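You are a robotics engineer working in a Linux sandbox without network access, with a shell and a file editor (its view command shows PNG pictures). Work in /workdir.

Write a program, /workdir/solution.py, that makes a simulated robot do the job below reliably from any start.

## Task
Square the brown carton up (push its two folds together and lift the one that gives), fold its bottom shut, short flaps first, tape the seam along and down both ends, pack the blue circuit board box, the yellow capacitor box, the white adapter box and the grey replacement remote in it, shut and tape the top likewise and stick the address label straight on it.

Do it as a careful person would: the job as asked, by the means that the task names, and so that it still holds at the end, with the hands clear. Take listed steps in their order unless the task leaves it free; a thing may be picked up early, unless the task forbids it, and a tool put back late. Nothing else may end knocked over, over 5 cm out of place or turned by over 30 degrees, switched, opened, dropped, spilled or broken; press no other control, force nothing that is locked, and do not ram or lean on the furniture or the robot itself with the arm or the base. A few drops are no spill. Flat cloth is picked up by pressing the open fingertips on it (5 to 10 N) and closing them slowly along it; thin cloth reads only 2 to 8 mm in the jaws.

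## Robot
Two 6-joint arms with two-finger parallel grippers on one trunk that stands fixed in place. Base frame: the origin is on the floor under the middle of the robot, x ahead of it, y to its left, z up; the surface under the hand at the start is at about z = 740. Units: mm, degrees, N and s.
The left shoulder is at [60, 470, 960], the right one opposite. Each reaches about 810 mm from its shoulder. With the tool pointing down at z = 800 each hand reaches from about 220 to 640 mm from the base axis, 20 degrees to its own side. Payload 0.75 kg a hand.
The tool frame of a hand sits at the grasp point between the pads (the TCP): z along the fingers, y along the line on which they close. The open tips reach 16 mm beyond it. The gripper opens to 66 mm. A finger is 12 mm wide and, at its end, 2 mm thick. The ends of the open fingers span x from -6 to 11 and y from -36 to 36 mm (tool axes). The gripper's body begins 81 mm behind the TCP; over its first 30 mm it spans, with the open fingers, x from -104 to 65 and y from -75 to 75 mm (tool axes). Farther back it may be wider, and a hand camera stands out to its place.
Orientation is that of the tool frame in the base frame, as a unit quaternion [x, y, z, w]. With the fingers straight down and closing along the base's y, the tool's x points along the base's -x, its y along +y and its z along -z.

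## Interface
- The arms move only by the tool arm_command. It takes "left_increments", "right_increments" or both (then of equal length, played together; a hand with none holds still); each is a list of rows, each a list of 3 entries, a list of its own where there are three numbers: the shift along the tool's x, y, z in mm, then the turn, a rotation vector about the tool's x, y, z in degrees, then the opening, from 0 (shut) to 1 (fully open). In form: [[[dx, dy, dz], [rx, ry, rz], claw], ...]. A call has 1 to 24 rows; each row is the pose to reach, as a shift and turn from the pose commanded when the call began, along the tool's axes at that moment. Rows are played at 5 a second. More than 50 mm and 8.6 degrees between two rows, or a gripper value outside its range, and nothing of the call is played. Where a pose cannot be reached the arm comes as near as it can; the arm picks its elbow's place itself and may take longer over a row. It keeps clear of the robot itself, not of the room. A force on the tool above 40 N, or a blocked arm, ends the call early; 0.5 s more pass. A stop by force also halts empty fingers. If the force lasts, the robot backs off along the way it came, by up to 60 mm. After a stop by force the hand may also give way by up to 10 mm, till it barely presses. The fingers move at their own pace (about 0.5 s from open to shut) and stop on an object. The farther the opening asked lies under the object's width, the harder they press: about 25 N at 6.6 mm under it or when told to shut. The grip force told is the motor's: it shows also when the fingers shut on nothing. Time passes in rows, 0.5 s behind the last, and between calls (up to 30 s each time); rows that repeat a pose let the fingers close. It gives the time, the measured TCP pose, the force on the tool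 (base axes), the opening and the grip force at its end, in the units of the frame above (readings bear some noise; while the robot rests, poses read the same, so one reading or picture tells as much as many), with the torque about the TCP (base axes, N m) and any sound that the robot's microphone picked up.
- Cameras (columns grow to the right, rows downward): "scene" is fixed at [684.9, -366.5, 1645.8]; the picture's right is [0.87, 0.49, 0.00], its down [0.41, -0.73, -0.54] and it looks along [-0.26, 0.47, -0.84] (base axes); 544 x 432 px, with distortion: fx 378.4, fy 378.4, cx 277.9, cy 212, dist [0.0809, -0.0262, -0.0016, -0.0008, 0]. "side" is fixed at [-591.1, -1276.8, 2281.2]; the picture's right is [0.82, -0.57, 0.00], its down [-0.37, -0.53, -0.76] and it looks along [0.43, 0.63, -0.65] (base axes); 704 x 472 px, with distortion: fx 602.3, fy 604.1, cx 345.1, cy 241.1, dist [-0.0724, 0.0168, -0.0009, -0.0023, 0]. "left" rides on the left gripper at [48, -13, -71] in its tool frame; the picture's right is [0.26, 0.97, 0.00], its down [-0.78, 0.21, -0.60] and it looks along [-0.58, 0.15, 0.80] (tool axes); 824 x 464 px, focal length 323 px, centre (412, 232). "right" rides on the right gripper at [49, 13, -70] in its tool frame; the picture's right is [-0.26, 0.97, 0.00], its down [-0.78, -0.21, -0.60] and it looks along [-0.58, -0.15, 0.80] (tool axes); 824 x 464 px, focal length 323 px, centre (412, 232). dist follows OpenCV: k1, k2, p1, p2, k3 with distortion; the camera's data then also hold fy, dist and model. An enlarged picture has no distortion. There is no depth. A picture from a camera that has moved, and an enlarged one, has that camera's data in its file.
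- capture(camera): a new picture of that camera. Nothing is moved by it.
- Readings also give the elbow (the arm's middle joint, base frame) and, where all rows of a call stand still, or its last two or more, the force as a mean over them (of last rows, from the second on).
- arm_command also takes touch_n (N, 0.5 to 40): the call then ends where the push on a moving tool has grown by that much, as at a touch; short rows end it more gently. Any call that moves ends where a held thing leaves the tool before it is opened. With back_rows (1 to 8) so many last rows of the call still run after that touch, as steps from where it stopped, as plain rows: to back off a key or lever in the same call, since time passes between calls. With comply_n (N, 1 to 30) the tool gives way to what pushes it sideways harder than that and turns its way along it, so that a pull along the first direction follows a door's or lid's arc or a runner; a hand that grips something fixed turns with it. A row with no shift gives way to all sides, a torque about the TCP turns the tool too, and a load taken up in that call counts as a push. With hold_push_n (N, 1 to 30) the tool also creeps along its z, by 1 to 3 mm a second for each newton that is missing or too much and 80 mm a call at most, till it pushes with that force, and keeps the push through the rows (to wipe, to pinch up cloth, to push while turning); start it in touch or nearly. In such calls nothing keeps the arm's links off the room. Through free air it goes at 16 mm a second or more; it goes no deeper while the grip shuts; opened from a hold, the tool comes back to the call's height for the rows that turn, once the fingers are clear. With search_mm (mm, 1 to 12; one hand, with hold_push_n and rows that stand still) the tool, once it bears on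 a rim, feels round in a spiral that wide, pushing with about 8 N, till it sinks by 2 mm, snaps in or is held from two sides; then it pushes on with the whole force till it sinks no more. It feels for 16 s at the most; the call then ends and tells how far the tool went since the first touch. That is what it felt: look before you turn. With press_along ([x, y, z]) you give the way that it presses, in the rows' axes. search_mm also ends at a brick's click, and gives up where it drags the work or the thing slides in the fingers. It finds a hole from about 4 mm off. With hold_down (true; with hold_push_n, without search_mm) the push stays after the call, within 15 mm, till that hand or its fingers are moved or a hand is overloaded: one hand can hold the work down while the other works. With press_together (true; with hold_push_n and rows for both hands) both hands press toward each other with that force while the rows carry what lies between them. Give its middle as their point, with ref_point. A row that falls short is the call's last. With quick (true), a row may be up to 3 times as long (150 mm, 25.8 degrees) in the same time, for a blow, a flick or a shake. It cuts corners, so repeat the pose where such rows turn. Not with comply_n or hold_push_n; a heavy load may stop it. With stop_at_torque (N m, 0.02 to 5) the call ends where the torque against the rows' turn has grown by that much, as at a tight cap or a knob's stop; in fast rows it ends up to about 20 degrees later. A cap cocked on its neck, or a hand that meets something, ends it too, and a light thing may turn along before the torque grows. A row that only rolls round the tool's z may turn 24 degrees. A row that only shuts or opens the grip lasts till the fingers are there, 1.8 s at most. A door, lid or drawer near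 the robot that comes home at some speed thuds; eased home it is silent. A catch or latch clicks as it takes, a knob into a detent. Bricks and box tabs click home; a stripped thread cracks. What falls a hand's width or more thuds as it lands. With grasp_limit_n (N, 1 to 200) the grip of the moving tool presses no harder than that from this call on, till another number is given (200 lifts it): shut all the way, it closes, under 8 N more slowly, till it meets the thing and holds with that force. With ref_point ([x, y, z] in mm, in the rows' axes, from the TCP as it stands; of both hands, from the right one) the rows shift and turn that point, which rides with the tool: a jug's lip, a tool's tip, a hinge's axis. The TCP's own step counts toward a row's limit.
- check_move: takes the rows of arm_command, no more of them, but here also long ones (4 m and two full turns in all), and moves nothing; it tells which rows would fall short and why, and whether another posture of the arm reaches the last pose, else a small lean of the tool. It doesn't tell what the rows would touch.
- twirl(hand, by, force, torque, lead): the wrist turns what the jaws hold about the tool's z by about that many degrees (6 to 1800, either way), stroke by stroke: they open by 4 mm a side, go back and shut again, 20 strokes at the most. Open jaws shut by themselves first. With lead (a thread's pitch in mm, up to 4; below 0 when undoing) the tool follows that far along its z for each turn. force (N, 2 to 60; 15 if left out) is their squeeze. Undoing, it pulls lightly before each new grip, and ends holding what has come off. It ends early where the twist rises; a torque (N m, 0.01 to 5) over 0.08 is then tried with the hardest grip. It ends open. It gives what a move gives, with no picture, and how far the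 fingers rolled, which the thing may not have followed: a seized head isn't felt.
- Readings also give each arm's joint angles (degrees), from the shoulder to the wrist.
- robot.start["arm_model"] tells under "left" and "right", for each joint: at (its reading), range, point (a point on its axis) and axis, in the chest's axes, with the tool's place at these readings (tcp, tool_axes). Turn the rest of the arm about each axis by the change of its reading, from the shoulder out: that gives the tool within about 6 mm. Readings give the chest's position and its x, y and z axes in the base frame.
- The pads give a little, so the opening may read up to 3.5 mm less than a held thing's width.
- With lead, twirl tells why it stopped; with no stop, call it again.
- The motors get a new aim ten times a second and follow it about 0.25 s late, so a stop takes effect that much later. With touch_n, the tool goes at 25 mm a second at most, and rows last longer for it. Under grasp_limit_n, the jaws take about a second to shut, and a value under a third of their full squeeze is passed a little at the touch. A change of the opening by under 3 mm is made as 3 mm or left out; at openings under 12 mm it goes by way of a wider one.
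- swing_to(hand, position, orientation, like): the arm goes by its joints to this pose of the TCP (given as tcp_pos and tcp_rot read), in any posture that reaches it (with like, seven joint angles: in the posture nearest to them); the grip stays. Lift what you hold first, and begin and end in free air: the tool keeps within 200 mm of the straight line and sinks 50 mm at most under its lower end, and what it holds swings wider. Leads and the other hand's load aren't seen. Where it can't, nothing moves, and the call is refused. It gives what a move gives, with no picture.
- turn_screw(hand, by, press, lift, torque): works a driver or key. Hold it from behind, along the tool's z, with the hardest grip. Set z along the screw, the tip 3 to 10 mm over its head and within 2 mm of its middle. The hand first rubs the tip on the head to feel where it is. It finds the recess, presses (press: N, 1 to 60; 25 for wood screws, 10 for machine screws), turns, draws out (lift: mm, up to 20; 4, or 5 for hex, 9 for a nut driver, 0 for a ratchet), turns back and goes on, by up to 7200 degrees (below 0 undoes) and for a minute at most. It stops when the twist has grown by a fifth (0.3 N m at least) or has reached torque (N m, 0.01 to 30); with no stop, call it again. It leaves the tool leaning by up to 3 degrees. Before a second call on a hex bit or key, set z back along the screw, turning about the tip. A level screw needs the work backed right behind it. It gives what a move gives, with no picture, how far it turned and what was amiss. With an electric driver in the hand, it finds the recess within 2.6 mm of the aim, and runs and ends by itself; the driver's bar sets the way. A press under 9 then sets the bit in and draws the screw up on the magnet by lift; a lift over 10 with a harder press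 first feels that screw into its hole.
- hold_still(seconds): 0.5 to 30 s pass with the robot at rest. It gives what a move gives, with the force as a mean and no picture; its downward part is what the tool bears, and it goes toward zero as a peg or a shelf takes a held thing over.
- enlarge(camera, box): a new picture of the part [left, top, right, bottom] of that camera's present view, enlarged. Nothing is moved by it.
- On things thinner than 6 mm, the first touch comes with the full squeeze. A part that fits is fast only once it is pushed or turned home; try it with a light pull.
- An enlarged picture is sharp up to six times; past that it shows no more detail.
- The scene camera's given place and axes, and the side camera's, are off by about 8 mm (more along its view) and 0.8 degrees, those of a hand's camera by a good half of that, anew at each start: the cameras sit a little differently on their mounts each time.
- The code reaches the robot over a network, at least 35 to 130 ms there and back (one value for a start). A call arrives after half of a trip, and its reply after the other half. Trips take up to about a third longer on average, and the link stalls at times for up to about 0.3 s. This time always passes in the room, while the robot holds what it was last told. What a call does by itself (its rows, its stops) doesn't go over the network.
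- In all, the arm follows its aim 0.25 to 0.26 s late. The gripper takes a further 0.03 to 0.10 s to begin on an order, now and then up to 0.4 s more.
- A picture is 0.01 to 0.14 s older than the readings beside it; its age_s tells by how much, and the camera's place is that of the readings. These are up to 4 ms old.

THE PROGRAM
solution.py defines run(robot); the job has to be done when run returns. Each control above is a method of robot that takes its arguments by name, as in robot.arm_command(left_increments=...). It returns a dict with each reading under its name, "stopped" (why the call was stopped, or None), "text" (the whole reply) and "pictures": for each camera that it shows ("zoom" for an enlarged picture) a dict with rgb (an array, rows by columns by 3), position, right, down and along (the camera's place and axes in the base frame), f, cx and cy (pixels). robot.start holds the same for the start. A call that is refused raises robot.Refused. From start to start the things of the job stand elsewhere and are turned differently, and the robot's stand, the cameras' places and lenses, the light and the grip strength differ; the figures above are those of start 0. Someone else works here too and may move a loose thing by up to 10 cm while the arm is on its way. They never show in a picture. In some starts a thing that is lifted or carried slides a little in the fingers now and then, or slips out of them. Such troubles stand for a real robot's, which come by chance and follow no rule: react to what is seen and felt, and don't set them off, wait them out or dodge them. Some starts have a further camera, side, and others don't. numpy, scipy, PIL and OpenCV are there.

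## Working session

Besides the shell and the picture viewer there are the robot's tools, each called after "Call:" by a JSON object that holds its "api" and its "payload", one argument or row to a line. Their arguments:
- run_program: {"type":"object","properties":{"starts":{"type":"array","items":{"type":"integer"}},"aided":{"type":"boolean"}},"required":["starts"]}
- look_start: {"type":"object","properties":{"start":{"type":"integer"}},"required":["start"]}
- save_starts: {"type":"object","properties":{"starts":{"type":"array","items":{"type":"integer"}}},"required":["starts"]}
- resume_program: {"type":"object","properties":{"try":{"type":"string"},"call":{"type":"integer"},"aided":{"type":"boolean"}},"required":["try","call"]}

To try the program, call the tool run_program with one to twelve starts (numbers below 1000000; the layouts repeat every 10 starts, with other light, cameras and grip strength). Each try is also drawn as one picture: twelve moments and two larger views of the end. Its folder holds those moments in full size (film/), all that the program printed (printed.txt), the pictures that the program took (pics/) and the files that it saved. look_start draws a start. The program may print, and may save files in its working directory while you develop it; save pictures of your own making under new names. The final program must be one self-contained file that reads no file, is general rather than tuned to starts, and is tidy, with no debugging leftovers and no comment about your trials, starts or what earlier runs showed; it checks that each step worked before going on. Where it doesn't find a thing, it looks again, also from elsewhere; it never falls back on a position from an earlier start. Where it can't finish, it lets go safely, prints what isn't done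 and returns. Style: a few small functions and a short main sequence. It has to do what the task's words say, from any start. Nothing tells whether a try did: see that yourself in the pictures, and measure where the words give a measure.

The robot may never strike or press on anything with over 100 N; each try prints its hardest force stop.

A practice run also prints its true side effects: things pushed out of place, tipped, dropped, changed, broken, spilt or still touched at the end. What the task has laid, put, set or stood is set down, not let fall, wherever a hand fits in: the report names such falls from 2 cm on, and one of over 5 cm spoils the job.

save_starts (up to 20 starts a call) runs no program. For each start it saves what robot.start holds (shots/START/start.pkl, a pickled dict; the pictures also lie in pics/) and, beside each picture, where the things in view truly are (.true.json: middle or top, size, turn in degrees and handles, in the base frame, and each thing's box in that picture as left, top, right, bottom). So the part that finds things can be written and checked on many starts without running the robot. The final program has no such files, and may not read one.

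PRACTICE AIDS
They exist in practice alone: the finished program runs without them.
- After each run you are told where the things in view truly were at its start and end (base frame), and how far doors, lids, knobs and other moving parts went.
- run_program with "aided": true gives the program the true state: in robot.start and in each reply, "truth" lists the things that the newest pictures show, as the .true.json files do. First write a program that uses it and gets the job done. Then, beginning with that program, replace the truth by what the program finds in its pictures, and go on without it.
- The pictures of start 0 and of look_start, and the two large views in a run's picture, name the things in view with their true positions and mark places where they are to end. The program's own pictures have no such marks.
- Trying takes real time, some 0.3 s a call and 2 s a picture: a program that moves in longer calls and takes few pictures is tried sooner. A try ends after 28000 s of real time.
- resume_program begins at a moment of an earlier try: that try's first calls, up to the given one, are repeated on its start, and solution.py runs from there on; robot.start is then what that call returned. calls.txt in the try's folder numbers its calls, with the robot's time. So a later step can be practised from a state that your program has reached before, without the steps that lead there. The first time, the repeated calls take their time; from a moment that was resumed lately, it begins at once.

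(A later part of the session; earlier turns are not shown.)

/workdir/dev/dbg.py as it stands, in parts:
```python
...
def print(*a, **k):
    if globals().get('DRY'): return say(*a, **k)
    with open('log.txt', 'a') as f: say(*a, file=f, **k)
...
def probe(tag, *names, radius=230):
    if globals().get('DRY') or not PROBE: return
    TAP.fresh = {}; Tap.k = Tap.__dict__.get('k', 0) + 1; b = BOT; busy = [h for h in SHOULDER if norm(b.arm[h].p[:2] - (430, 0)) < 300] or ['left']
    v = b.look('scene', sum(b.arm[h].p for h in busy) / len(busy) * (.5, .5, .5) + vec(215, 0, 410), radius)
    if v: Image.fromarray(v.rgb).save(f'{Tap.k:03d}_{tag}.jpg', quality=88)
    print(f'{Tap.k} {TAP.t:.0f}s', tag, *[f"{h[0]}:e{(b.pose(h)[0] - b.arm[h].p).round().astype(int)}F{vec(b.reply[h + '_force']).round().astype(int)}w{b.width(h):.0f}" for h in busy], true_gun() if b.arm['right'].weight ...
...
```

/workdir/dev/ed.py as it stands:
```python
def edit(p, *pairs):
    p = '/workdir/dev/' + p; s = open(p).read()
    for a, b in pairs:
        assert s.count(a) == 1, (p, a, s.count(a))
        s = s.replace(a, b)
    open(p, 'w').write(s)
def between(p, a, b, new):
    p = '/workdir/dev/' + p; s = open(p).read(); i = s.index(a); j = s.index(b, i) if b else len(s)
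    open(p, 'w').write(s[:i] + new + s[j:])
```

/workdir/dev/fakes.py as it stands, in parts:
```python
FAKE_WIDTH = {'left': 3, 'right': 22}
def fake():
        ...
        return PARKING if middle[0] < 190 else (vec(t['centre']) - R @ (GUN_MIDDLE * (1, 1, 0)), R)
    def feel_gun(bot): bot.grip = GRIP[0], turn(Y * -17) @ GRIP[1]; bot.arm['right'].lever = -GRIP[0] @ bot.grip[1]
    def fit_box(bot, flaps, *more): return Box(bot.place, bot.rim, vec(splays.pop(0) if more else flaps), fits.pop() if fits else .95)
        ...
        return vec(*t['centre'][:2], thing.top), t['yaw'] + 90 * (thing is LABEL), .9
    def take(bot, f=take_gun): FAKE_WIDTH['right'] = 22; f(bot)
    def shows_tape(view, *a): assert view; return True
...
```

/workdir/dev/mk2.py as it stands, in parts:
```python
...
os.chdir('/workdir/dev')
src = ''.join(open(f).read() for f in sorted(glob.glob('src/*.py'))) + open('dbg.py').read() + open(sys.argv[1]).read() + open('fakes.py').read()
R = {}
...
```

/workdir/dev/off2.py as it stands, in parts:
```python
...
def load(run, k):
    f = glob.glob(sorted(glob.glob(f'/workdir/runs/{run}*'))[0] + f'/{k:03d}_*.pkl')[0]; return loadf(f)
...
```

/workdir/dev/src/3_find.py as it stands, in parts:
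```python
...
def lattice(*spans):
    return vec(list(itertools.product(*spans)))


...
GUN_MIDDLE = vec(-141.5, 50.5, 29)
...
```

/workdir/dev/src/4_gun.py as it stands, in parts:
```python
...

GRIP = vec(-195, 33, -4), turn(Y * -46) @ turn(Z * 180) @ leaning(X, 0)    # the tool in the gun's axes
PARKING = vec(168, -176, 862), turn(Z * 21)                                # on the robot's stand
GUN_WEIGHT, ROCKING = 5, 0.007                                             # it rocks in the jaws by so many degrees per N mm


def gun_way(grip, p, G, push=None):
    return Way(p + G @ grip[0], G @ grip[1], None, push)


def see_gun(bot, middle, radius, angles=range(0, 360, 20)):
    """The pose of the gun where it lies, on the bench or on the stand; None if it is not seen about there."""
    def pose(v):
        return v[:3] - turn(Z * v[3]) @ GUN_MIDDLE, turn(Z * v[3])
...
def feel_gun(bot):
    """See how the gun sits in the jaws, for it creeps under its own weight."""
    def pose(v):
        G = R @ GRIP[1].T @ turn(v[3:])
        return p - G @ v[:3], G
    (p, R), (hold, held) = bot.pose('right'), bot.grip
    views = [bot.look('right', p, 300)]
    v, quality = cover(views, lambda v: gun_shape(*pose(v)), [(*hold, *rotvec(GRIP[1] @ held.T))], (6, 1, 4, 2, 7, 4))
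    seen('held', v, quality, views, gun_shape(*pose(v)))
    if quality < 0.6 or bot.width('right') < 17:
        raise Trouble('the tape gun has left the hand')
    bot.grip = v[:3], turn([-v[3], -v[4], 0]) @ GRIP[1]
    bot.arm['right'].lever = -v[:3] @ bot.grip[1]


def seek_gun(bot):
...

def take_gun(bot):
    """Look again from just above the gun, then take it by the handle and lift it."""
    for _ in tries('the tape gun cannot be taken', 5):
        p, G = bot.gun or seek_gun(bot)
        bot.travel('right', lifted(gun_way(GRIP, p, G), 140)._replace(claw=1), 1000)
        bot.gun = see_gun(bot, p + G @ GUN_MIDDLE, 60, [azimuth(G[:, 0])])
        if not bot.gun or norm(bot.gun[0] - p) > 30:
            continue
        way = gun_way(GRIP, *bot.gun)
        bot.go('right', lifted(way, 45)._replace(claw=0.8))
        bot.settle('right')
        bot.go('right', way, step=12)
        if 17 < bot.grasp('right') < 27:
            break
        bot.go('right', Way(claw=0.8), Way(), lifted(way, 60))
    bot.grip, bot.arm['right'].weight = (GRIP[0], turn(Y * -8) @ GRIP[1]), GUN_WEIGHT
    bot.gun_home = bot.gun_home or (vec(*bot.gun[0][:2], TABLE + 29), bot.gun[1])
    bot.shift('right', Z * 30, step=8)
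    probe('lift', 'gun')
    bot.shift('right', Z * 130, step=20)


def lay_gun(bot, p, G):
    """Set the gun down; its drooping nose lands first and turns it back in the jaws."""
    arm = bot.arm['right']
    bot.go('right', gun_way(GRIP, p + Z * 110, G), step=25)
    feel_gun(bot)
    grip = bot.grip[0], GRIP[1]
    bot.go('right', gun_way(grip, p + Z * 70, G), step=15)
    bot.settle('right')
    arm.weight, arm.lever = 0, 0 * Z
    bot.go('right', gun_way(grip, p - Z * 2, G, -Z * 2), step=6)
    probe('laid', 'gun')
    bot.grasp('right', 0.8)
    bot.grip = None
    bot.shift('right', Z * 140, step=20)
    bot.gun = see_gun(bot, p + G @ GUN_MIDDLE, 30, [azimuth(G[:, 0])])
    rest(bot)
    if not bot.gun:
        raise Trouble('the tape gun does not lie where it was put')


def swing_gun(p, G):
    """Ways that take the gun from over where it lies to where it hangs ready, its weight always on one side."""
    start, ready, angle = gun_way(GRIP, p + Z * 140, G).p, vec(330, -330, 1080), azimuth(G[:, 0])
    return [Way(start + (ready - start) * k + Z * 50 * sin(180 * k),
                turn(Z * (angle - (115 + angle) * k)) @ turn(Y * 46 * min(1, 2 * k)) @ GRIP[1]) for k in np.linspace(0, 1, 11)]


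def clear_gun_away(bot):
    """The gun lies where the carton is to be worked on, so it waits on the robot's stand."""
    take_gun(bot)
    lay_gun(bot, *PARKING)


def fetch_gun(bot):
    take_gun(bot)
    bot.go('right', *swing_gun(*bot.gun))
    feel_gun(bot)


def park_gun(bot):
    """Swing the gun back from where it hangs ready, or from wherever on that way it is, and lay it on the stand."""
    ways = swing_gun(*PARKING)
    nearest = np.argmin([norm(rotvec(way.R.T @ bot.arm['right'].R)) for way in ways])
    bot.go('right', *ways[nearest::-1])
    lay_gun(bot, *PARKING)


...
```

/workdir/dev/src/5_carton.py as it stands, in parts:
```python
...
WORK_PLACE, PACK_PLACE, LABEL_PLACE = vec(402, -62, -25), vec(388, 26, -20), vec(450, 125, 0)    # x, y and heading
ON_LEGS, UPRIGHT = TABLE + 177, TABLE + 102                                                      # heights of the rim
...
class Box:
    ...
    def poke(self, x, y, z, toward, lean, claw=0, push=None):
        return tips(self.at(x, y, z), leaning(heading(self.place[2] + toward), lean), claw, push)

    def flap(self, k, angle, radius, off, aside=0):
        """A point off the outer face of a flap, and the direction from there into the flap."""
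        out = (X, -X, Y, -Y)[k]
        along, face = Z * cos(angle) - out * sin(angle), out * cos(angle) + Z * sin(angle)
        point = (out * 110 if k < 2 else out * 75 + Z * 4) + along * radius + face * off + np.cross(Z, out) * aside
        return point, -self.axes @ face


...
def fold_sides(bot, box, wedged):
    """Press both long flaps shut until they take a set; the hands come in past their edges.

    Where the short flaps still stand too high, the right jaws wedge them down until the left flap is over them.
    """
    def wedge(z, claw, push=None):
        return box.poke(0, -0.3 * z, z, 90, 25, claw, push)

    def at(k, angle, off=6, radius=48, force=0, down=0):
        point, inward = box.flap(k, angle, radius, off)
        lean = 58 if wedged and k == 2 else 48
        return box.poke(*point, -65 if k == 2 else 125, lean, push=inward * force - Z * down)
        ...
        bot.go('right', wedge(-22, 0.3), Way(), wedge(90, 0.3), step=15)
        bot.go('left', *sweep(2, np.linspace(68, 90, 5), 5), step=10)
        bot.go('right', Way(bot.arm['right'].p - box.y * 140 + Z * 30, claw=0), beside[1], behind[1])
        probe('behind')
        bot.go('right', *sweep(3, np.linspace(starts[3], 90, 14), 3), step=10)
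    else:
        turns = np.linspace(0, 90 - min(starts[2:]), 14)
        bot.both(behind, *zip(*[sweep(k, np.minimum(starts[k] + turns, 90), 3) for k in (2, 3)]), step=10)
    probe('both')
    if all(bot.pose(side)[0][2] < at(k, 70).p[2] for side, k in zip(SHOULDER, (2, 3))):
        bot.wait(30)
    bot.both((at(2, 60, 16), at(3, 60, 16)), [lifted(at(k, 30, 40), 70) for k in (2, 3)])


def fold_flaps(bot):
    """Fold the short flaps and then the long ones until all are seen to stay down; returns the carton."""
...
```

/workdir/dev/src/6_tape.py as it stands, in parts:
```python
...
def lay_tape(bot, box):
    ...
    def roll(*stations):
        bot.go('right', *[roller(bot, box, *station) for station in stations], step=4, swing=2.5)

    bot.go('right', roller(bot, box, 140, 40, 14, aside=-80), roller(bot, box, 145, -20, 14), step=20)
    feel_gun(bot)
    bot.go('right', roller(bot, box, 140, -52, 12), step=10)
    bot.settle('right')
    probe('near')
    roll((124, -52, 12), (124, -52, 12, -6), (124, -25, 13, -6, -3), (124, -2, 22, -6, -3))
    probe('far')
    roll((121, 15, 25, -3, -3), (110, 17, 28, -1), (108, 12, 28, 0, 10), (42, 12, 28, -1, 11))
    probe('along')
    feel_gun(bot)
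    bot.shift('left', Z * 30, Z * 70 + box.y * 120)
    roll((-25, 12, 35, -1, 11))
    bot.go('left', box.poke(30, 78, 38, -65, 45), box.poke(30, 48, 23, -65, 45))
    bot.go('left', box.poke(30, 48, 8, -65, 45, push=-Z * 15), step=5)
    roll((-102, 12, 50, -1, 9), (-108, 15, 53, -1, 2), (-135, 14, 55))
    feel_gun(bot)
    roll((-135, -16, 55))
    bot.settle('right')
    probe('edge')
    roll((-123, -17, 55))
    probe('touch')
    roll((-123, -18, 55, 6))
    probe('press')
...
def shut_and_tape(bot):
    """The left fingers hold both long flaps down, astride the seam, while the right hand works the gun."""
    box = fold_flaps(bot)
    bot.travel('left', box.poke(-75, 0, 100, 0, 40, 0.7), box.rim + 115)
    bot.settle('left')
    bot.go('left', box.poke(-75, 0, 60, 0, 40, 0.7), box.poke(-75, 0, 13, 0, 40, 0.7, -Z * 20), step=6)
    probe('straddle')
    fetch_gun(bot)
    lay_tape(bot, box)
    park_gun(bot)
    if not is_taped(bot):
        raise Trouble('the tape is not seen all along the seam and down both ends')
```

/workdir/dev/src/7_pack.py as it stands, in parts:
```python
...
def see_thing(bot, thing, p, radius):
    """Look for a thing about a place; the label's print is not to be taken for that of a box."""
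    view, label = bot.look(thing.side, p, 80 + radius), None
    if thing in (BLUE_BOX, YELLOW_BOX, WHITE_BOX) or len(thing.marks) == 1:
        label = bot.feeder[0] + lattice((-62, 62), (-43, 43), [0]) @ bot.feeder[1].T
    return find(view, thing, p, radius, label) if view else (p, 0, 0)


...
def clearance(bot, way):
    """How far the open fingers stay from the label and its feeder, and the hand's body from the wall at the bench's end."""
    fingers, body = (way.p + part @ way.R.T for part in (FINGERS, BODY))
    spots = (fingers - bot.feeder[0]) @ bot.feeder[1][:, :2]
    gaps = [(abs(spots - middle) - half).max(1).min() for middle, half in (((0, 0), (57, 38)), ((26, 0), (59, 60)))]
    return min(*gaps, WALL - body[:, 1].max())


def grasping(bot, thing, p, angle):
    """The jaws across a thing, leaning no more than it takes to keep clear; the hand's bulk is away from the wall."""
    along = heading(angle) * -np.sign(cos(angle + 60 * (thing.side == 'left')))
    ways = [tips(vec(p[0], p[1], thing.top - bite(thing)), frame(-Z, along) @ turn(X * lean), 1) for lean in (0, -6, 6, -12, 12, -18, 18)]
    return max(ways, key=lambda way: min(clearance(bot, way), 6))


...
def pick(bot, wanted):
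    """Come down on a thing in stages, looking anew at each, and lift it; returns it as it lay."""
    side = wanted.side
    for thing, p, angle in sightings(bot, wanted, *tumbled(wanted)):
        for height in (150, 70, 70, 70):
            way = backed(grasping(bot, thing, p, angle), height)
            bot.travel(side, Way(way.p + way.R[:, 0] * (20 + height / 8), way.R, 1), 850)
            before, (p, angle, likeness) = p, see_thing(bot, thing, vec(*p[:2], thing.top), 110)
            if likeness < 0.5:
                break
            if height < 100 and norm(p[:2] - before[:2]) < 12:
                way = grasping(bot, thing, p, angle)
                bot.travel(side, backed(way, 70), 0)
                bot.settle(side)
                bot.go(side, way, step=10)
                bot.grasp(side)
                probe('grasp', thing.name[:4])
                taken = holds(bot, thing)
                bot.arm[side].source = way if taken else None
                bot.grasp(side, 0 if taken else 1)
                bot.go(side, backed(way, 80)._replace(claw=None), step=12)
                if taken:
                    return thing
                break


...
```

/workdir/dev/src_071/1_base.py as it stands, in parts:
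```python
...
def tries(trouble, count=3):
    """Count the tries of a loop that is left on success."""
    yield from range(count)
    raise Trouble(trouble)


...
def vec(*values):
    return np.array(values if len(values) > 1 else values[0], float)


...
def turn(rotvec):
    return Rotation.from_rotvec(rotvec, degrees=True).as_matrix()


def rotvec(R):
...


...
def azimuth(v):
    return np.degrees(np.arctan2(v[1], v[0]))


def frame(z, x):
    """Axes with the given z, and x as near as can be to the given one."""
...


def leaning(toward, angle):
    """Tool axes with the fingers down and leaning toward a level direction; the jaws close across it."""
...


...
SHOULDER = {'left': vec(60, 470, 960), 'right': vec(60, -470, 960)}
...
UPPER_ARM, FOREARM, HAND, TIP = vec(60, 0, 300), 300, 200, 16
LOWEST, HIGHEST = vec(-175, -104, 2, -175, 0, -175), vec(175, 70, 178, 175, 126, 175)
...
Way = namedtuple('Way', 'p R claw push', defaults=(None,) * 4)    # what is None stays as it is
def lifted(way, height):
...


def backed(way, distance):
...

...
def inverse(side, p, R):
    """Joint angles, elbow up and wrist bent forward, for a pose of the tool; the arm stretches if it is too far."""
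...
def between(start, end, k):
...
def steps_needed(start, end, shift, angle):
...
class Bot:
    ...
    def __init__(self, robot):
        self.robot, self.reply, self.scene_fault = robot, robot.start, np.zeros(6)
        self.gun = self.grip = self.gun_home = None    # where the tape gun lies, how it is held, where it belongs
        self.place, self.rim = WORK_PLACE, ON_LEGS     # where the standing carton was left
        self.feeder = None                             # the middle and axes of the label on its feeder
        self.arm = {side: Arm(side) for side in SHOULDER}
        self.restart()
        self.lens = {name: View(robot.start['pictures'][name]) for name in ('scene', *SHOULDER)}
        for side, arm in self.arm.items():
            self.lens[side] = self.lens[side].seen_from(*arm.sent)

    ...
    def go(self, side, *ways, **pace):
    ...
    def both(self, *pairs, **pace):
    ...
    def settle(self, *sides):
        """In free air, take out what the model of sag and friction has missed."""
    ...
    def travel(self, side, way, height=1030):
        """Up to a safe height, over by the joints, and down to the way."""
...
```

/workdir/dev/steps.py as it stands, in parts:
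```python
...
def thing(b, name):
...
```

```bash
cd /workdir/dev; cp -r src src_072; cat off2.py al.py; python3 al.py 072 | head -40; cat dbg.py | head -80
```

```text
import glob, pickle, sys
src = ''.join(open(f).read() for f in sorted(glob.glob('/workdir/dev/src/*.py'))); exec(src)
np.set_printoptions(precision=2, suppress=True, linewidth=200)
def load(run, k):
    f = glob.glob(sorted(glob.glob(f'/workdir/runs/{run}*'))[0] + f'/{k:03d}_*.pkl')[0]; return loadf(f)
def loadf(f):
    tag, v, ws, truth = pickle.load(open(f, 'rb')); views = []
    for w in ws: x = View.__new__(View); x.__dict__.update(w); views.append(x)
    return tag, v, views, truth
def seen(*a): pass
import glob,re,sys
for d in sorted(glob.glob(f'../runs/{sys.argv[1]}*')):
    L=open(d+'/log.txt').read().split('\n')
    for i,l in enumerate(L):
        if 's along ' in l and 'ft-' not in l and not re.search(r'ft[0-9] ',l) and not (d[-11:-8]=='071' and ' 792]' in l and d[-2:] not in ('10','12')):
            far=L[i-1]; held=next(x for x in L[i:] if ' held ' in x)
            seam=next((x for x in L[i:] if x.startswith('tape [')),'')
            def g(s):
                m=re.search(r'r:(e.*?yaw-?\d+)',s); return re.sub(r' +',' ',m[1]).replace('ROLLER','').replace('lean','l').replace('tilt','t').replace('yaw','y').replace('[ ','[') if m else '?'
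            print(d[-2:], 'top' if ' 792]' in l else 'bot', g(far), '|', g(l), '|', ' '.join(re.search(r'\[(.*?)\]',held)[1].split()[3:]), '|', seam[5:14])
20 bot e[1 3 4]F[13 6 3]w23 [123 5 -1] l21 t-1 y-3 | e[0 0 0]F[6 6 10]w22 [41 1 7] l26 t0 y-2 | 0.3 7.1 1.8 | [19.7 20.
20 top e[0 6 6]F[12 6 0]w23 [116 7 -1] l21 t-1 y-1 | e[3 -1 1]F[6 5 7]w22 [35 -2 7] l26 t1 y-0 | 0.3 8.1 2.2 | [20.2 20.
22 bot e[-2 4 3]F[13 5 2]w23 [124 6 -3] l22 t-1 y-1 | e[-1 -1 -1]F[5 6 7]w22 [38 -1 6] l26 t0 y0 | -0.5 6.3 2.3 | [15.9 16.
22 top e[-1 2 1]F[13 5 -1]w24 [121 1 -5] l22 t0 y1 | e[0 -4 -2]F[5 4 6]w22 [41 -4 7] l27 t-0 y1 | 0.1 6.4 3.4 | [14.6 15.
23 bot e[-2 5 4]F[11 4 2]w24 [121 3 -1] l22 t0 y-1 | e[0 -1 0]F[6 4 8]w22 [39 -2 6] l26 t-0 y-2 | -0.1 4.5 2.6 | [20.3 20.
23 top e[-3 7 8]F[12 6 1]w24 [118 9 1] l22 t-1 y1 | e[0 -1 -3]F[6 6 6]w24 [56 -12 8] l31 t4 y3 | -2.6 6.9 8.9 | [ 0.7  1.
23 top e[0 4 3]F[13 6 0]w24 [118 6 -1] l22 t-0 y1 | e[0 0 1]F[6 6 8]w22 [38 -2 7] l27 t-0 y-1 | 0.7 5.7 3.7 | [20.  20.
24 bot e[-3 2 7]F[14 6 4]w23 [120 5 1] l22 t-2 y-3 | e[0 -2 0]F[6 6 9]w22 [37 -2 6] l26 t-0 y-0 | 0.6 6.2 1.9 | [18.1 18.
24 top e[2 2 2]F[14 4 -1]w23 [122 4 -5] l22 t-0 y-0 | e[1 -1 4]F[6 6 10]w22 [37 -2 6] l27 t0 y-1 | 0.7 7. 2.6 | [18.  18.
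25 bot e[0 4 5]F[13 5 1]w23 [125 8 -1] l22 t-2 y-3 | e[-1 0 2]F[4 4 8]w22 [38 3 6] l26 t-1 y-3 | -0.4 6.6 1.9 | [20.6 20.
25 top e[0 2 3]F[14 5 0]w23 [121 2 -2] l23 t-0 y1 | e[1 -2 3]F[6 5 7]w22 [37 -1 7] l27 t-0 y-0 | 1.3 6.1 2.3 | [20.7 21.
27 bot e[3 2 1]F[15 5 0]w23 [127 9 -8] l21 t-2 y-2 | e[0 -2 1]F[6 6 9]w23 [51 6 7] l29 t-2 y-0 | 0.3 2.7 5.4 | [20.8 21.
27 top e[1 2 2]F[14 6 -2]w23 [122 9 -7] l22 t-2 y0 | e[1 -1 -2]F[6 6 4]w24 [53 3 6] l31 t-0 y3 | -2.5 0.9 7.8 | [20.9 21.
28 bot e[-2 2 5]F[11 5 2]w23 [119 5 1] l22 t-2 y-1 | e[-1 -2 -3]F[4 4 7]w23 [51 -4 6] l30 t0 y-1 | 0.4 5.9 6.4 | [16.6 16.
28 top e[1 0 -5]F[13 4 -5]w23 [124 -1 -13] l22 t-0 y-0 | e[-1 -5 -7]F[4 3 8]w26 [68 -30 9] l35 t11 y8 | -5.7 6.7 11.8 | [ 0.6  1.
28 top e[3 0 -2]F[16 5 -3]w23 [125 2 -7] l23 t0 y0 | e[1 -3 1]F[5 4 8]w22 [37 -4 7] l27 t-0 y-0 | 0.6 5.9 3.3 | [15.6 16.
29 bot e[2 3 -3]F[14 5 0]w23 [128 3 -9] l22 t0 y-1 | e[0 -2 -4]F[4 2 5]w23 [55 -10 7] l31 t2 y-0 | -0.7 4.7 7. | [13.  13.
29 top e[0 3 0]F[13 5 -2]w23 [121 3 -2] l23 t-0 y2 | e[0 -2 -2]F[6 5 6]w23 [49 -6 7] l30 t1 y1 | 0.5 7. 6.9 | [13.8 14.


# ================================================================ development tail
import pickle, time, json, traceback
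from PIL import Image
np.set_printoptions(precision=1, suppress=True, linewidth=220)
RESUME = None
say = print
def print(*a, **k):
    if globals().get('DRY'): return say(*a, **k)
    with open('log.txt', 'a') as f: say(*a, file=f, **k)
class Tap:
    def __init__(s, robot): s.r = robot; s.start = robot.start; s.Refused = robot.Refused; s.n = 0; s.truth = {}; s.fresh = {}; s.t = robot.start['time_s']; s.take(robot.start); s.views = []
    def take(s, r):
        for t in r.get('truth') or []: s.truth[t['name']] = s.fresh[t['name']] = t
    def __getattr__(s, name):
        def call(**kw):
            r = getattr(s.r, name)(**kw); s.n += 1; s.take(r); s.t = r.get('time_s', s.t)
            if name in ('arm_command', 'swing_to', 'hold_still'):
                for l in r['text'].split('\n'):
                    if l and not l.startswith(('time_s', 'left_', 'right_', 'chest', 'elbow', 'stopped', 'left j', 'right j', 'stops so far', 'left joints', 'right joints')) and (HEAR or not l.startswith('heard: rip')): print('TXT', s.t, l[:130])
                if r['stopped']: print('STOP', s.t, r['stopped'][:130])
            return r
        return call
HEAR = False
def withdraw(bot, _w=withdraw):
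    print('WITHDRAW', TAP.t, [f.name for f in traceback.extract_tb(LAST[0])][1:] if LAST else ''); probe('mishap', 'box', 'remote', 'gun', 'label')
    try: _w(bot)
    except Exception as e: print('WITHDRAW FAILED', repr(e)); raise
LAST = []
def _init(self, msg): Exception.__init__(self, msg); print('RAISE', msg, [f.name for f in traceback.extract_stack()[:-1] if f.name not in ('run', 'attempt', 'trace_move', '<module>')][-5:])
Trouble.__init__ = _init
def note(*a): print(*[np.round(v, 2) if isinstance(v, float) else v for v in a])
def save(name, rgb): TAP.k = getattr(TAP.__class__, 'k', 0); Tap.k = Tap.__dict__.get('k', 0) + 1; Image.fromarray(rgb).save(f'{Tap.k:03d}_{name}.png')
SEEN = []
def overlay(view, shape):
    im = view.rgb.copy()
    for p in sum(shape.values(), []): cv2.polylines(im, [cv2.convexHull(np.int32(view.project(p) * 16))], True, (0, 255, 255), 1, cv2.LINE_AA, 4)
    return im
def brief(*names):
    out = []
    for n, t in TAP.fresh.items():
        if n.startswith('brown carton') and 'carton' in names:
            if n == 'brown carton': out.insert(0, f"c{vec(t['centre']).astype(int)}y{t['yaw']:.0f}t{t['tilt']}")
            elif 'now' in t and (abs(t['now']) > 3) and not (n.endswith('wall') and any(o[0] == 'w' for o in out)): out.append(f"w{180 - t['now'] if 'back' in n else t['now']:.0f}" if n.endswith('wall') else f"{n.split()[2][0]}{n.split()[3][0]}{t['now']:.0f}")
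        elif any(k in n for k in names if k != 'carton') and 'centre' in t and not n.startswith(('brown carton', 'goal')): out.append(f"{n[:6]}{vec(t['centre']).astype(int)}y{t.get('yaw')}t{t.get('tilt')}")
    return ' '.join(out)
def seen(tag, v, quality, views, shape):
    if globals().get('DRY'): return
    views = [w for w in views if w]; Tap.k = Tap.__dict__.get('k', 0) + 1
    print(f'{Tap.k} {TAP.t:.0f}s', tag, vec(v), f'q{quality:.2f}', len(views), '|', brief('carton' if tag in ('lying', 'box') else 'gun' if tag in ('gun', 'held') else re.split('[ _]', tag)[0]))
    ims = [cv2.resize(overlay(w, shape), (w.rgb.shape[1] * 432 // w.rgb.shape[0], 432)) for w in views]
    if ims: Image.fromarray(np.hstack(ims)).save(f'{Tap.k:03d}_{tag}.jpg', quality=88)
    pickle.dump((tag, v, [w.__dict__ for w in views], dict(TAP.fresh)), open(f'{Tap.k:03d}_{tag}.pkl', 'wb')); TAP.fresh = {}
PROBE = True
def probe(tag, *names, radius=230):
    if globals().get('DRY') or not PROBE: return
    TAP.fresh = {}; Tap.k = Tap.__dict__.get('k', 0) + 1; b = BOT; busy = [h for h in SHOULDER if norm(b.arm[h].p[:2] - (430, 0)) < 300] or ['left']
    v = b.look('scene', sum(b.arm[h].p for h in busy) / len(busy) * (.5, .5, .5) + vec(215, 0, 410), radius)
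    if v: Image.fromarray(v.rgb).save(f'{Tap.k:03d}_{tag}.jpg', quality=88)
    print(f'{Tap.k} {TAP.t:.0f}s', tag, *[f"{h[0]}:e{(b.pose(h)[0] - b.arm[h].p).round().astype(int)}F{vec(b.reply[h + '_force']).round().astype(int)}w{b.width(h):.0f}" for h in busy], true_gun() if b.arm['right'].weight > 0 else '', brief('carton', *names)); TAP.fresh = {}
def find(view, thing, around, radius, ignore=None, _find=find):
    p, a, q = _find(view, thing, around, radius, ignore); L, W = thing.marks[0][2:4]
    seen(thing.name + f'_r{radius}', (*p, a), q, [view], {0: [p + lattice((-L / 2, L / 2), (-W / 2, W / 2), (0,)) @ turn(Z * a).T]}); return p, a, q
def true_box():
    t = TAP.truth['brown carton']; h = (t['yaw'] + 115) % 180 - 115; c = vec(t['centre']); y = heading(h + 90)
    return c + y * 75 + Z * 57.5, turn(Z * h)
def true_gun():
    t = TAP.fresh.get('red tape gun')
    if not t: return ''
    c = vec(t['centre']); h = vec(t['handles'][0]) - c; G0 = BOT.pose('right')[1] @ BOT.grip[1].T
    def res(v):
        G = turn(v) @ G0; x = G[:, 0]; e = heading(t['yaw'])
        return [*(G @ vec(-93.6, -17.5, 0) - h), 2 * (np.degrees(np.arccos(G[2, 2])) - t['tilt']), (x[0] * e[1] - x[1] * e[0]) * 200, 0.01 * (v @ G0[:, 0])]
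    G = turn(least_squares(res, np.zeros(3)).x) @ G0; o, B = true_box(); O = (c - G @ vec(-141.5, 50.5, 0) - o) @ B; g = B.T @ G
    return f"ROLLER{O.round().astype(int)} lean{azimuth((-g[2, 0], g[0, 0])):.0f} tilt{np.degrees(np.arcsin(g[2, 2])):.0f} yaw{azimuth((-g[1, 2], g[0, 2])):.0f}"
TRACE = []
def trace_move(self, ways, _move=Bot.move, **pace):
    if not TRACE or globals().get('DRY'): return _move(self, ways, **pace)
    legs = list(zip(*ways.values()))
```

```bash
cd /workdir/dev; cat > t5.py <<'E'
exec(open('/workdir/dev/off2.py').read())
def grip(lean): return vec(-195, 33, -4), turn(Y * -lean) @ turn(Z * 180) @ leaning(X, 0)
def leeway(way):
    q = inverse('right', way.p, way.R); w = norm(way.p - way.R[:, 2] * HAND - SHOULDER['right'])
    return min(*(q - LOWEST), *(HIGHEST - q), 590 - w)
def path_ok(g, p, G):
    a = lifted(gun_way(g, p, G), 160); b = gun_way(g, PARKING[0] + Z * 110, PARKING[1])
    ways = [lifted(gun_way(g, p, G), h) for h in range(0, 160, 20)] + [Way(*between(a, b, k)) for k in np.linspace(0, 1, steps_needed(a, b, 25, 6) + 1)]
    qs = vec([inverse('right', w.p, w.R) for w in ways])
    return np.abs(np.diff(qs, axis=0)).max() < 40 and (qs > LOWEST - 2).all() and (qs < HIGHEST + 2).all()
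for c in ((461, -199), (500, -140), (400, -100), (560, -220), (420, -300), (560, -50), (380, 20), (26, -182), (0, -130), (60, -230)):
    z = 769 if c[0] > 200 else 862; out = []
    for yaw in range(-120, 181, 15):
        G = turn(Z * yaw); p = vec(*c, z) - G @ (GUN_MIDDLE * (1, 1, 0))
        def score(l): return min(min(leeway(lifted(gun_way(grip(l), p, G), h)) for h in (0, 40, 80, 120, 160)), 12)
        l = max((46, 30, 15, 0, -15), key=score)
        out.append(f"{l}{'' if path_ok(grip(l), p, G) else '!'}" if score(l) > -3 else '.')
    print(f'{str(c):12}', ' '.join(f'{o:>4}' for o in out))
print(' ' * 12, ' '.join(f'{y:>4}' for y in range(-120, 181, 15)))
import json
for n in range(10):
    T = {}
    for f in glob.glob(f'/workdir/shots/{n}/pics/*.true.json'):
        for t in json.load(open(f))['things']: T[t['name']] = t
    t = T['red tape gun']; G = turn(Z * t['yaw']); p = vec(t['centre']) - G @ (GUN_MIDDLE * (1, 1, 0))
    print(n, t['centre'], t['yaw'], [round(min(leeway(lifted(gun_way(grip(l), p, G), h)) for h in (0, 40, 80, 120, 160))) for l in (46, 30, 15)], path_ok(grip(46), p, G))
print([round(min(leeway(lifted(gun_way(grip(l), *PARKING), h)) for h in (0, 40, 80, 120, 160))) for l in (46, 30, 15)])
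E
python3 t5.py
```

```text
(461, -199)     0    0   15   30   46   46   46   46   46   46  30!  46!  46!  46!  46!  46!  46!  30!  15!   0!   0!
(500, -140)   -15  -15  -15  -15   15   30   46   46   46   46   30  46!  46!  46!  46!  46!  15! -15! -15! -15! -15!
(400, -100)     0    0    0   15   30   46   46   46   46   46   46    .  46!  46!  46!  46!  46!  30!  15!   0!   0!
(560, -220)   -15  -15  -15  -15   30   46   46   46   46   30  30!  46!  46!  46!  46!  30!    .    .    .    . -15!
(420, -300)    30   30   46   46   46   46   46   46   46   46  46!  46!  46!  46!  46!  46!  46!  46!  30!  30!  30!
(560, -50)      .    .    .    .    .    .    .   30   46   46   30  46!  46!  46!  46!    .    .    .    .    .    .
(380, 20)       .    .    .    .  -15  -15  -15   30   46   46   46   30  46!  46!  46!  46!  30!    .    .    .    .
(26, -182)     30   30   30   30   30   30   30   46   46   46   46   46   46   30  46!  30!  46!  46!  46!  46!  46!
(0, -130)      30   15   15   15   15   30   30   46   46   46   46   46   46   46   46  46!  46!  46!  46!  46!  46!
(60, -230)     30   30   30   30   30   30   46   46   46   46   46   46   30   15  30!  15!  46!  46!  46!  46!  46!
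             -120 -105  -90  -75  -60  -45  -30  -15    0   15   30   45   60   75   90  105  120  135  150  165  180
0 [474.0, -123.0, 769.0] -7.0 [29, 32, 31] True
1 [497.0, -148.0, 769.0] 11.0 [25, 19, 28] True
2 [502.0, -151.0, 769.0] 0.0 [32, 28, 32] True
3 [466.0, -152.0, 769.0] 0.0 [34, 28, 34] True
4 [414.0, -108.0, 769.0] -6.0 [31, 35, 35] True
5 [462.0, -117.0, 769.0] 9.0 [31, 24, 34] True
6 [512.0, -129.0, 769.0] -13.0 [25, 28, 27] True
7 [439.0, -129.0, 769.0] -5.0 [32, 34, 35] True
8 [442.0, -138.0, 769.0] 0.0 [34, 29, 35] True
9 [511.0, -140.0, 769.0] 0.0 [31, 29, 30] True
[33, 40, 43]
```

```bash
cd /workdir/dev; python3 - <<'E'
from ed import *
edit('src/4_gun.py',
("""GRIP = vec(-195, 33, -4), turn(Y * -46) @ turn(Z * 180) @ leaning(X, 0)    # the tool in the gun's axes
PARKING = vec(168, -176, 862), turn(Z * 21)                                # on the robot's stand
GUN_WEIGHT, ROCKING = 5, 0.007                                             # it rocks in the jaws by so many degrees per N mm
""", """# The tool in the gun's axes, leaning toward its nose; the first of these grips is the one for taping.
GRIPS = [(vec(-195, 33, -4), turn(Y * -lean) @ frame(-Z, X)) for lean in (46, 30, 15, 0, -15)]
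GRIP = GRIPS[0]
PARKING = vec(168, -176, 862), turn(Z * 21)    # on the robot's stand
GUN_WEIGHT, ROCKING = 5, 0.007                 # it rocks in the jaws by so many degrees per N mm
"""),
('''def take_gun(bot):
    """Look again from just above the gun, then take it by the handle and lift it."""
    for _ in tries('the tape gun cannot be taken', 5):
        p, G = bot.gun or seek_gun(bot)
        bot.travel('right', lifted(gun_way(GRIP, p, G), 140)._replace(claw=1), 1000)
        bot.gun = see_gun(bot, p + G @ GUN_MIDDLE, 60, [azimuth(G[:, 0])])
        if not bot.gun or norm(bot.gun[0] - p) > 30:
            continue
        way = gun_way(GRIP, *bot.gun)
''', '''def leeway(grip, start, goal):
    """How far the arm's joints stay from their limits while it carries the gun from one place to another."""
    ends = gun_way(grip, *start), gun_way(grip, *goal)
    route = ends[0], lifted(ends[0], 160), lifted(ends[1], 110), ends[1]
    q = vec([inverse('right', *between(a, b, k)) for a, b in zip(route, route[1:]) for k in np.linspace(0, 1, 20)])
    return min((q - LOWEST).min(), (HIGHEST - q).min())


def take_gun(bot, goal, grips):
    """Look again from just above the gun, then take it by the handle, with a grip that gets it to the goal, and lift it."""
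    for _ in tries('the tape gun cannot be taken', 5):
        p, G = bot.gun or seek_gun(bot)
        grip = max(grips, key=lambda grip: min(15, leeway(grip, (p, G), goal)))
        bot.travel('right', lifted(gun_way(grip, p, G), 140)._replace(claw=1), 1000)
        bot.gun = see_gun(bot, p + G @ GUN_MIDDLE, 60, [azimuth(G[:, 0])])
        if not bot.gun or norm(bot.gun[0] - p) > 30:
            continue
        way = gun_way(grip, *bot.gun)
'''),
("""    bot.grip, bot.arm['right'].weight = (GRIP[0], turn(Y * -8) @ GRIP[1]), GUN_WEIGHT
""", """    bot.taken, bot.grip, bot.arm['right'].weight = grip, (grip[0], turn(Y * -8) @ grip[1]), GUN_WEIGHT
"""),
("""    bot.go('right', gun_way(GRIP, p + Z * 110, G), step=25)
    feel_gun(bot)
    grip = bot.grip[0], GRIP[1]
""", """    bot.go('right', gun_way(bot.taken, p + Z * 110, G), step=25)
    feel_gun(bot)
    grip = bot.grip[0], bot.taken[1]
"""),
('''    take_gun(bot)
    lay_gun(bot, *PARKING)


def fetch_gun(bot):
    take_gun(bot)
''', '''    if not bot.gun or norm(bot.gun[0] - PARKING[0]) > 40:
        take_gun(bot, PARKING, GRIPS)
        lay_gun(bot, *PARKING)


def fetch_gun(bot):
    take_gun(bot, PARKING, [GRIP])
'''),
("""    take_gun(bot)
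    lay_gun(bot, *bot.gun_home)""", """    take_gun(bot, bot.gun_home, GRIPS)
    lay_gun(bot, *bot.gun_home)"""),
)
edit('src/1_base.py',
("""        self.gun = self.grip = self.gun_home = None    # where the tape gun lies, how it is held, where it belongs
        self.place, self.rim = WORK_PLACE, ON_LEGS     # where the standing carton was left
        self.feeder = None                             # the middle and axes of the label on its feeder
""", """        self.gun = self.gun_home = None               # where the tape gun lies, and where it belongs
        self.taken = self.grip = None                 # how it was taken, and how it now sits in the hand
        self.place, self.rim = WORK_PLACE, ON_LEGS    # where the standing carton was left
        self.feeder = None                            # the middle and axes of the label on its feeder
"""))
edit('src/6_tape.py', ("""    box = fold_flaps(bot)
""", """    clear_gun_away(bot)
    box = fold_flaps(bot)
"""))
edit('fakes.py', ("def take(bot, f=take_gun): FAKE_WIDTH['right'] = 22; f(bot)", "def take(bot, *a, f=take_gun): FAKE_WIDTH['right'] = 22; f(bot, *a)"))
E
cat > t5.py <<'E'
exec(open('/workdir/dev/off2.py').read())
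print(np.abs(GRIP[1] - turn(Y * -46) @ turn(Z * 180) @ leaning(X, 0)).max())
L = (46, 30, 15, 0, -15)
for c in ((461, -199), (500, -140), (400, -100), (560, -220), (420, -300), (560, -50), (380, 20), (26, -182), (0, -130), (60, -230)):
    z = 769 if c[0] > 200 else 862; out = []
    for yaw in range(-120, 181, 15):
        G = turn(Z * yaw); p = vec(*c, z) - G @ (GUN_MIDDLE * (1, 1, 0))
        s = [min(15, leeway(g, (p, G), PARKING)) for g in GRIPS]; k = int(np.argmax(s))
        w = gun_way(GRIPS[k], p, G); r = norm(w.p - w.R[:, 2] * HAND - SHOULDER['right'])
        out.append(f"{L[k]}{'r' if r > 590 else '' if s[k] > 8 else '!'}" if s[k] > -3 else '.')
    print(f'{str(c):12}', ' '.join(f'{o:>4}' for o in out))
print(' ' * 12, ' '.join(f'{y:>4}' for y in range(-120, 181, 15)))
import json
for n in range(10):
    T = {}
    for f in glob.glob(f'/workdir/shots/{n}/pics/*.true.json'):
        for t in json.load(open(f))['things']: T[t['name']] = t
    t = T['red tape gun']; G = turn(Z * t['yaw']); p = vec(t['centre']) - G @ (GUN_MIDDLE * (1, 1, 0))
    print(n, t['centre'], t['yaw'], [round(leeway(g, (p, G), PARKING)) for g in GRIPS], [round(leeway(g, PARKING, (p, G))) for g in GRIPS])
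E
python3 t5.py
```

```text
1.2246467991473532e-16
(461, -199)     0    0   15   30   46   46   46   46   46   46  30!  46!  46!   46   46   46   46  46!  30!  15!    .
(500, -140)   -15  -15  -15  -15    0   30   46   46   46   46  30!  46!  46!  46!   46   46  46!  15r   0!   0r    .
(400, -100)     0    0    0   15   15   30   46   46   46   46   46    .  46!  46!  46!   46   46  46!  30!    .  15r
(560, -220)   -15  -15  -15    0   15   46   46   46   46   30  46!  46!  46!   46   46  46!    .   0r -15!    . -15!
(420, -300)    30   30   46   46   46   46   46   46   46   46  46!  46!   46  46!  46!   46   46   46   46   30  30!
(560, -50)      .    .    .    .    .    .    .   30   46   46   30  46!  46!  46!  46!    .    .    .    .    .    .
(380, 20)    -15! -15!  -15  -15  -15  -15    0   30   46   46   46   30  46!    .  46!  46!  46!  30r    .    . -15r
(26, -182)     30   15   15   15   30   30   30   46   46   46   46   46   46   30  46!  46!    .  46!  46!  46!  46!
(0, -130)      15   15   15   15   15   15   30   30   46   46   46   46   46   46   46  46!  46!  46!  46!  46!  46!
(60, -230)     30   30   30   30   30   30   30   46   46   46   46   46   15   15    .  46!  46!   46   46   46  46!
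             -120 -105  -90  -75  -60  -45  -30  -15    0   15   30   45   60   75   90  105  120  135  150  165  180
0 [474.0, -123.0, 769.0] -7.0 [29, 32, 31, 27, 20] [29, 32, 31, 27, 20]
1 [497.0, -148.0, 769.0] 11.0 [25, 19, 28, 21, 16] [25, 19, 30, 21, 16]
2 [502.0, -151.0, 769.0] 0.0 [32, 28, 32, 27, 19] [32, 28, 32, 27, 19]
3 [466.0, -152.0, 769.0] 0.0 [34, 28, 34, 32, 24] [33, 28, 34, 32, 24]
4 [414.0, -108.0, 769.0] -6.0 [31, 35, 35, 32, 26] [31, 35, 35, 32, 26]
5 [462.0, -117.0, 769.0] 9.0 [31, 24, 34, 29, 21] [31, 24, 34, 29, 21]
6 [512.0, -129.0, 769.0] -13.0 [25, 28, 27, 23, 15] [25, 28, 27, 23, 15]
7 [439.0, -129.0, 769.0] -5.0 [32, 34, 35, 32, 26] [32, 34, 35, 32, 26]
8 [442.0, -138.0, 769.0] 0.0 [34, 29, 35, 33, 26] [33, 29, 35, 33, 26]
9 [511.0, -140.0, 769.0] 0.0 [31, 29, 30, 25, 16] [31, 29, 30, 25, 16]
```

```bash
cd /workdir/dev; python3 - <<'E'
from ed import *
edit('src/4_gun.py',
("""# The tool in the gun's axes, leaning toward its nose; the first of these grips is the one for taping.
GRIPS = [(vec(-195, 33, -4), turn(Y * -lean) @ frame(-Z, X)) for lean in (46, 30, 15, 0, -15)]
""", """# The tool in the gun's axes. The first grip is the one for taping; the others serve where the gun lies awkwardly.
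GRIPS = [(vec(-195, 33, -4), turn(Y * -lean) @ frame(-Z, x)) for lean, x in ((46, X), (10, -X), (10, X), (35, -X), (-15, X))]
"""),
("""    q = vec([inverse('right', *between(a, b, k)) for a, b in zip(route, route[1:]) for k in np.linspace(0, 1, 20)])
""", """    q = [inverse('right', *between(a, b, k)) for a, b in zip(route, route[1:]) for k in np.linspace(0, 1, 12)]
    q = np.unwrap(q, period=360, axis=0)
"""),
("        G = R @ GRIP[1].T @ turn(v[3:])", "        G = R @ taken.T @ turn(v[3:])"),
("    (p, R), (hold, held) = bot.pose('right'), bot.grip\n", "    (p, R), (hold, held), taken = bot.pose('right'), bot.grip, bot.taken[1]\n"),
("rotvec(GRIP[1] @ held.T)", "rotvec(taken @ held.T)"),
("turn([-v[3], -v[4], 0]) @ GRIP[1]", "turn([-v[3], -v[4], 0]) @ taken"),
("def swing_gun(p, G):", "def swing_gun(grip, p, G):"),
("gun_way(GRIP, p + Z * 140, G).p", "gun_way(grip, p + Z * 140, G).p"),
("min(1, 2 * k)) @ GRIP[1])", "min(1, 2 * k)) @ grip[1])"),
("swing_gun(*bot.gun)", "swing_gun(bot.taken, *bot.gun)"),
("swing_gun(*PARKING)", "swing_gun(bot.taken, *PARKING)"),
("GRIP = GRIPS[0]\n", ""),
("[GRIP])", "GRIPS[:1])"),
)
edit('fakes.py', ("bot.grip = GRIP[0], turn(Y * -17) @ GRIP[1]; bot.arm['right'].lever = -GRIP[0] @ bot.grip[1]", "bot.grip = bot.taken[0], turn(Y * -17) @ bot.taken[1]; bot.arm['right'].lever = -bot.taken[0] @ bot.grip[1]"))
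E
grep -n "GRIP\b" src/*.py dbg.py fakes.py; sed -i '/^print(np.abs(GRIP/d; s/^L = .*/L = "ABCDE"/' t5.py; python3 t5.py; python3 -c "import numpy; print(numpy.__version__)"
```

```text
(461, -199)     E    B    B    B    A    A    A    A    A    A    B    B    B    B    B    B    B    B    B    B    B
(500, -140)     E    E    E    E    B    B    A    A    A    A    B    B    B    B    B    B    B   B!    .    .    .
(400, -100)     E    E    E    B    B    B    A    A    A    A    A    B    B    B    B    B    B    B    B    B    B
(560, -220)     E    E    E    E    B    A    A    A    A    B    B    B    B    B    B    B   B!    .    .    .    .
(420, -300)     B    B    A    A    A    A    A    A    A    B    B    B    B    B    B    B    B    B    B    B    B
(560, -50)      .    .    .    .    .    .    .    D    A    A    D    D    D    D   D!    .    .    .    .    .    .
(380, 20)      E!   E!    E    E    E    E    E    B    A    A    A    B    B    B    B    B    D   Br    .    .    .
(26, -182)      C    C    C    C    C    B    B    A    A    A    A    A    A    B    B    B    B    B    B    B    B
(0, -130)       C    C    C    C    C    B    B    B    A    A    A    A    A    A    B    B    B    B    B    B    B
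(60, -230)      C    C    C    C    C    B    B    A    A    A    A    A    B    B    B    B    B    B    B    B    B
             -120 -105  -90  -75  -60  -45  -30  -15    0   15   30   45   60   75   90  105  120  135  150  165  180
0 [474.0, -123.0, 769.0] -7.0 [29, 30, 30, 32, 20] [29, 30, 30, 32, 20]
1 [497.0, -148.0, 769.0] 11.0 [25, 32, 25, 19, 16] [25, 32, 26, 19, 16]
2 [502.0, -151.0, 769.0] 0.0 [32, 31, 31, 28, 19] [32, 31, 31, 28, 19]
3 [466.0, -152.0, 769.0] 0.0 [34, 35, 35, 29, 24] [33, 35, 35, 29, 24]
4 [414.0, -108.0, 769.0] -6.0 [31, 34, 34, 34, 26] [31, 34, 34, 34, 26]
5 [462.0, -117.0, 769.0] 9.0 [31, 33, 33, 24, 21] [31, 33, 33, 24, 21]
6 [512.0, -129.0, 769.0] -13.0 [25, 26, 26, 27, 15] [25, 26, 26, 27, 15]
7 [439.0, -129.0, 769.0] -5.0 [32, 34, 34, 35, 26] [32, 34, 34, 35, 26]
8 [442.0, -138.0, 769.0] 0.0 [34, 36, 36, 31, 26] [33, 36, 36, 31, 26]
9 [511.0, -140.0, 769.0] 0.0 [31, 29, 29, 29, 16] [31, 29, 29, 29, 16]
2.3.5
```

```bash
cd /workdir/dev; python3 - <<'E'
from ed import *
edit('src/6_tape.py',
("roll((121, 15, 25, -3, -3), (110, 17, 28, -1), (108, 12, 28, 0, 10), (42, 12, 28, -1, 11))", "roll((121, 15, 22, -3, -3), (110, 17, 22, -1), (108, 12, 22, 0, 9), (42, 12, 22, -1, 9.5))"),
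("roll((-25, 12, 35, -1, 11))", "roll((-25, 12, 27, -1, 9.5))"),
("roll((-102, 12, 50, -1, 9), (-108, 15, 53, -1, 2), (-135, 14, 55))", "roll((-102, 12, 45, -1, 8), (-108, 15, 50, -1, 2), (-135, 14, 55))"))
between('src/5_carton.py', '    Where the short flaps still stand', "    probe('both')", '''    While the left flap goes down, the right hand keeps the carton from sliding. It does so from inside,
    wedging the short flaps down, where these still stand too high.
    """
    def wedge(z, claw, push=None):
        return box.poke(0, -0.3 * z, z, 90, 25, claw, push)

    def at(k, angle, off=6, radius=48, force=0, down=0):
        point, inward = box.flap(k, angle, radius, off)
        lean = 58 if wedged and k == 2 else 48
        return box.poke(*point, -65 if k == 2 else 125, lean, push=inward * force - Z * down)

    def sweep(k, first, last, down):
        return [at(k, angle, force=np.interp(angle - starts[k], (10, 70), (0, 9)), down=np.interp(angle, (20, 60), (0, down)))
                for angle in np.linspace(first, last, 2 + int((last - first) / 7))]

    def braced(ways, down):
        bot.both(*[(way, Way(push=-way.push * (1, 1, 0) - Z * down)) for way in ways], step=10)

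    starts = np.minimum(box.flaps - 8, 65)
    beside, behind = ([at(k, starts[k], 28, radius) for k in (2, 3)] for radius in (92, 48))
    bot.travel('left', beside[0], box.rim + 105)
    bot.travel('right', wedge(60, 0.6) if wedged else beside[1], box.rim + 105)
    bot.settle('left', 'right')
    if wedged:
        bot.both((behind[0], wedge(12, 0.6)), (Way(), Way(claw=1)), (Way(), Way()), step=10)
        bot.go('right', wedge(-22, 1, -Z * 6), step=4)
        probe('wedge')
        braced(sweep(2, starts[2], 68, 5), 6)
        probe('l68')
        bot.go('right', wedge(-22, 0.3), Way(), wedge(90, 0.3), step=15)
        bot.go('left', *sweep(2, 68, 90, 5), step=10)
        bot.go('right', Way(bot.arm['right'].p - box.y * 140 + Z * 30, claw=0), beside[1])
    elif starts[3] > -28:
        outside = [box.poke(0, y, z, 125, 48) for y, z in ((-112, 50), (-100, -5), (-81, -15))]
        bot.both((behind[0], outside[0]), *[(Way(), way) for way in outside[1:]], step=10)
        probe('brace')
        braced(sweep(2, starts[2], 90, 5), 0)
        probe('l90')
        bot.go('right', *outside[1::-1], step=15)
    else:
        bot.go('left', behind[0], *sweep(2, starts[2], 90, 5), step=10)
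    bot.go('right', behind[1], *sweep(3, starts[3], 90, 3), step=10)
''')
edit('src/7_pack.py',
("""        label = bot.feeder[0] + lattice((-62, 62), (-43, 43), [0]) @ bot.feeder[1].T
""", """        feeder = bot.feeder[0] + np.vstack([lattice((-62, 0), (-43, 43), [0]), lattice((-33, 85), (-58, 58), [0])]) @ bot.feeder[1].T
"""),
('''    """Look for a thing about a place; the label's print is not to be taken for that of a box."""
    view, label = ''', '''    """Look for a thing about a place; the label and its feeder are not to be taken for a box."""
    view, feeder = '''),
("radius, label) if view", "radius, feeder) if view"),
("""        for height in (150, 70, 70, 70):
            way = backed(grasping(bot, thing, p, angle), height)
            bot.travel(side, Way(way.p + way.R[:, 0] * (20 + height / 8), way.R, 1), 850)
            before, (p, angle, likeness) = p, see_thing(bot, thing, vec(*p[:2], thing.top), 110)
            if likeness < 0.5:
                break
            if height < 100 and norm(p[:2] - before[:2]) < 12:
                way = grasping(bot, thing, p, angle)
""", """        way = grasping(bot, thing, p, angle)
        for height in (150, 70, 70, 70):
            if clearance(bot, way) < -15:
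                break
            bot.travel(side, Way(backed(way, height).p + way.R[:, 0] * (20 + height / 8), way.R, 1), 850)
            before, (p, angle, likeness) = p, see_thing(bot, thing, vec(*p[:2], thing.top), 110)
            if likeness < 0.5:
                break
            way = grasping(bot, thing, p, angle)
            if height < 100 and norm(p[:2] - before[:2]) < 12:
"""))
E
./mk2.py x2.py; ./dry2.py 3; ./lg.py 072 0 0 | head -3; cat lg.py; ls ../runs | tail -12
```

```text
 dry done 513 calls 1271 s
== 072_start20
-- 0 calibrate
calibration 20110 0.21 2880 4045
#!/usr/bin/env python3
"""lg.py RUNPREFIX from_stage [to_stage]: print log parts"""
import sys, glob
lo = int(sys.argv[2]); hi = int(sys.argv[3]) if len(sys.argv) > 3 else 99
for d in sorted(glob.glob(f'/workdir/runs/{sys.argv[1]}*')):
    print('==', d.split('/')[-1]); k = 0
    for l in open(d + '/log.txt'):
        if l.startswith('-- '): k = int(l.split()[1])
        if lo <= k <= hi: print(' '.join(l.split()).replace('[ ', '[').replace('the force on the tool passed its limit', '').replace('(the readings are from after the stop)', '')[:170])
071_start18
071_start19
072_start20
072_start21
072_start22
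072_start23
072_start24
072_start25
072_start26
072_start27
072_start28
072_start29
```

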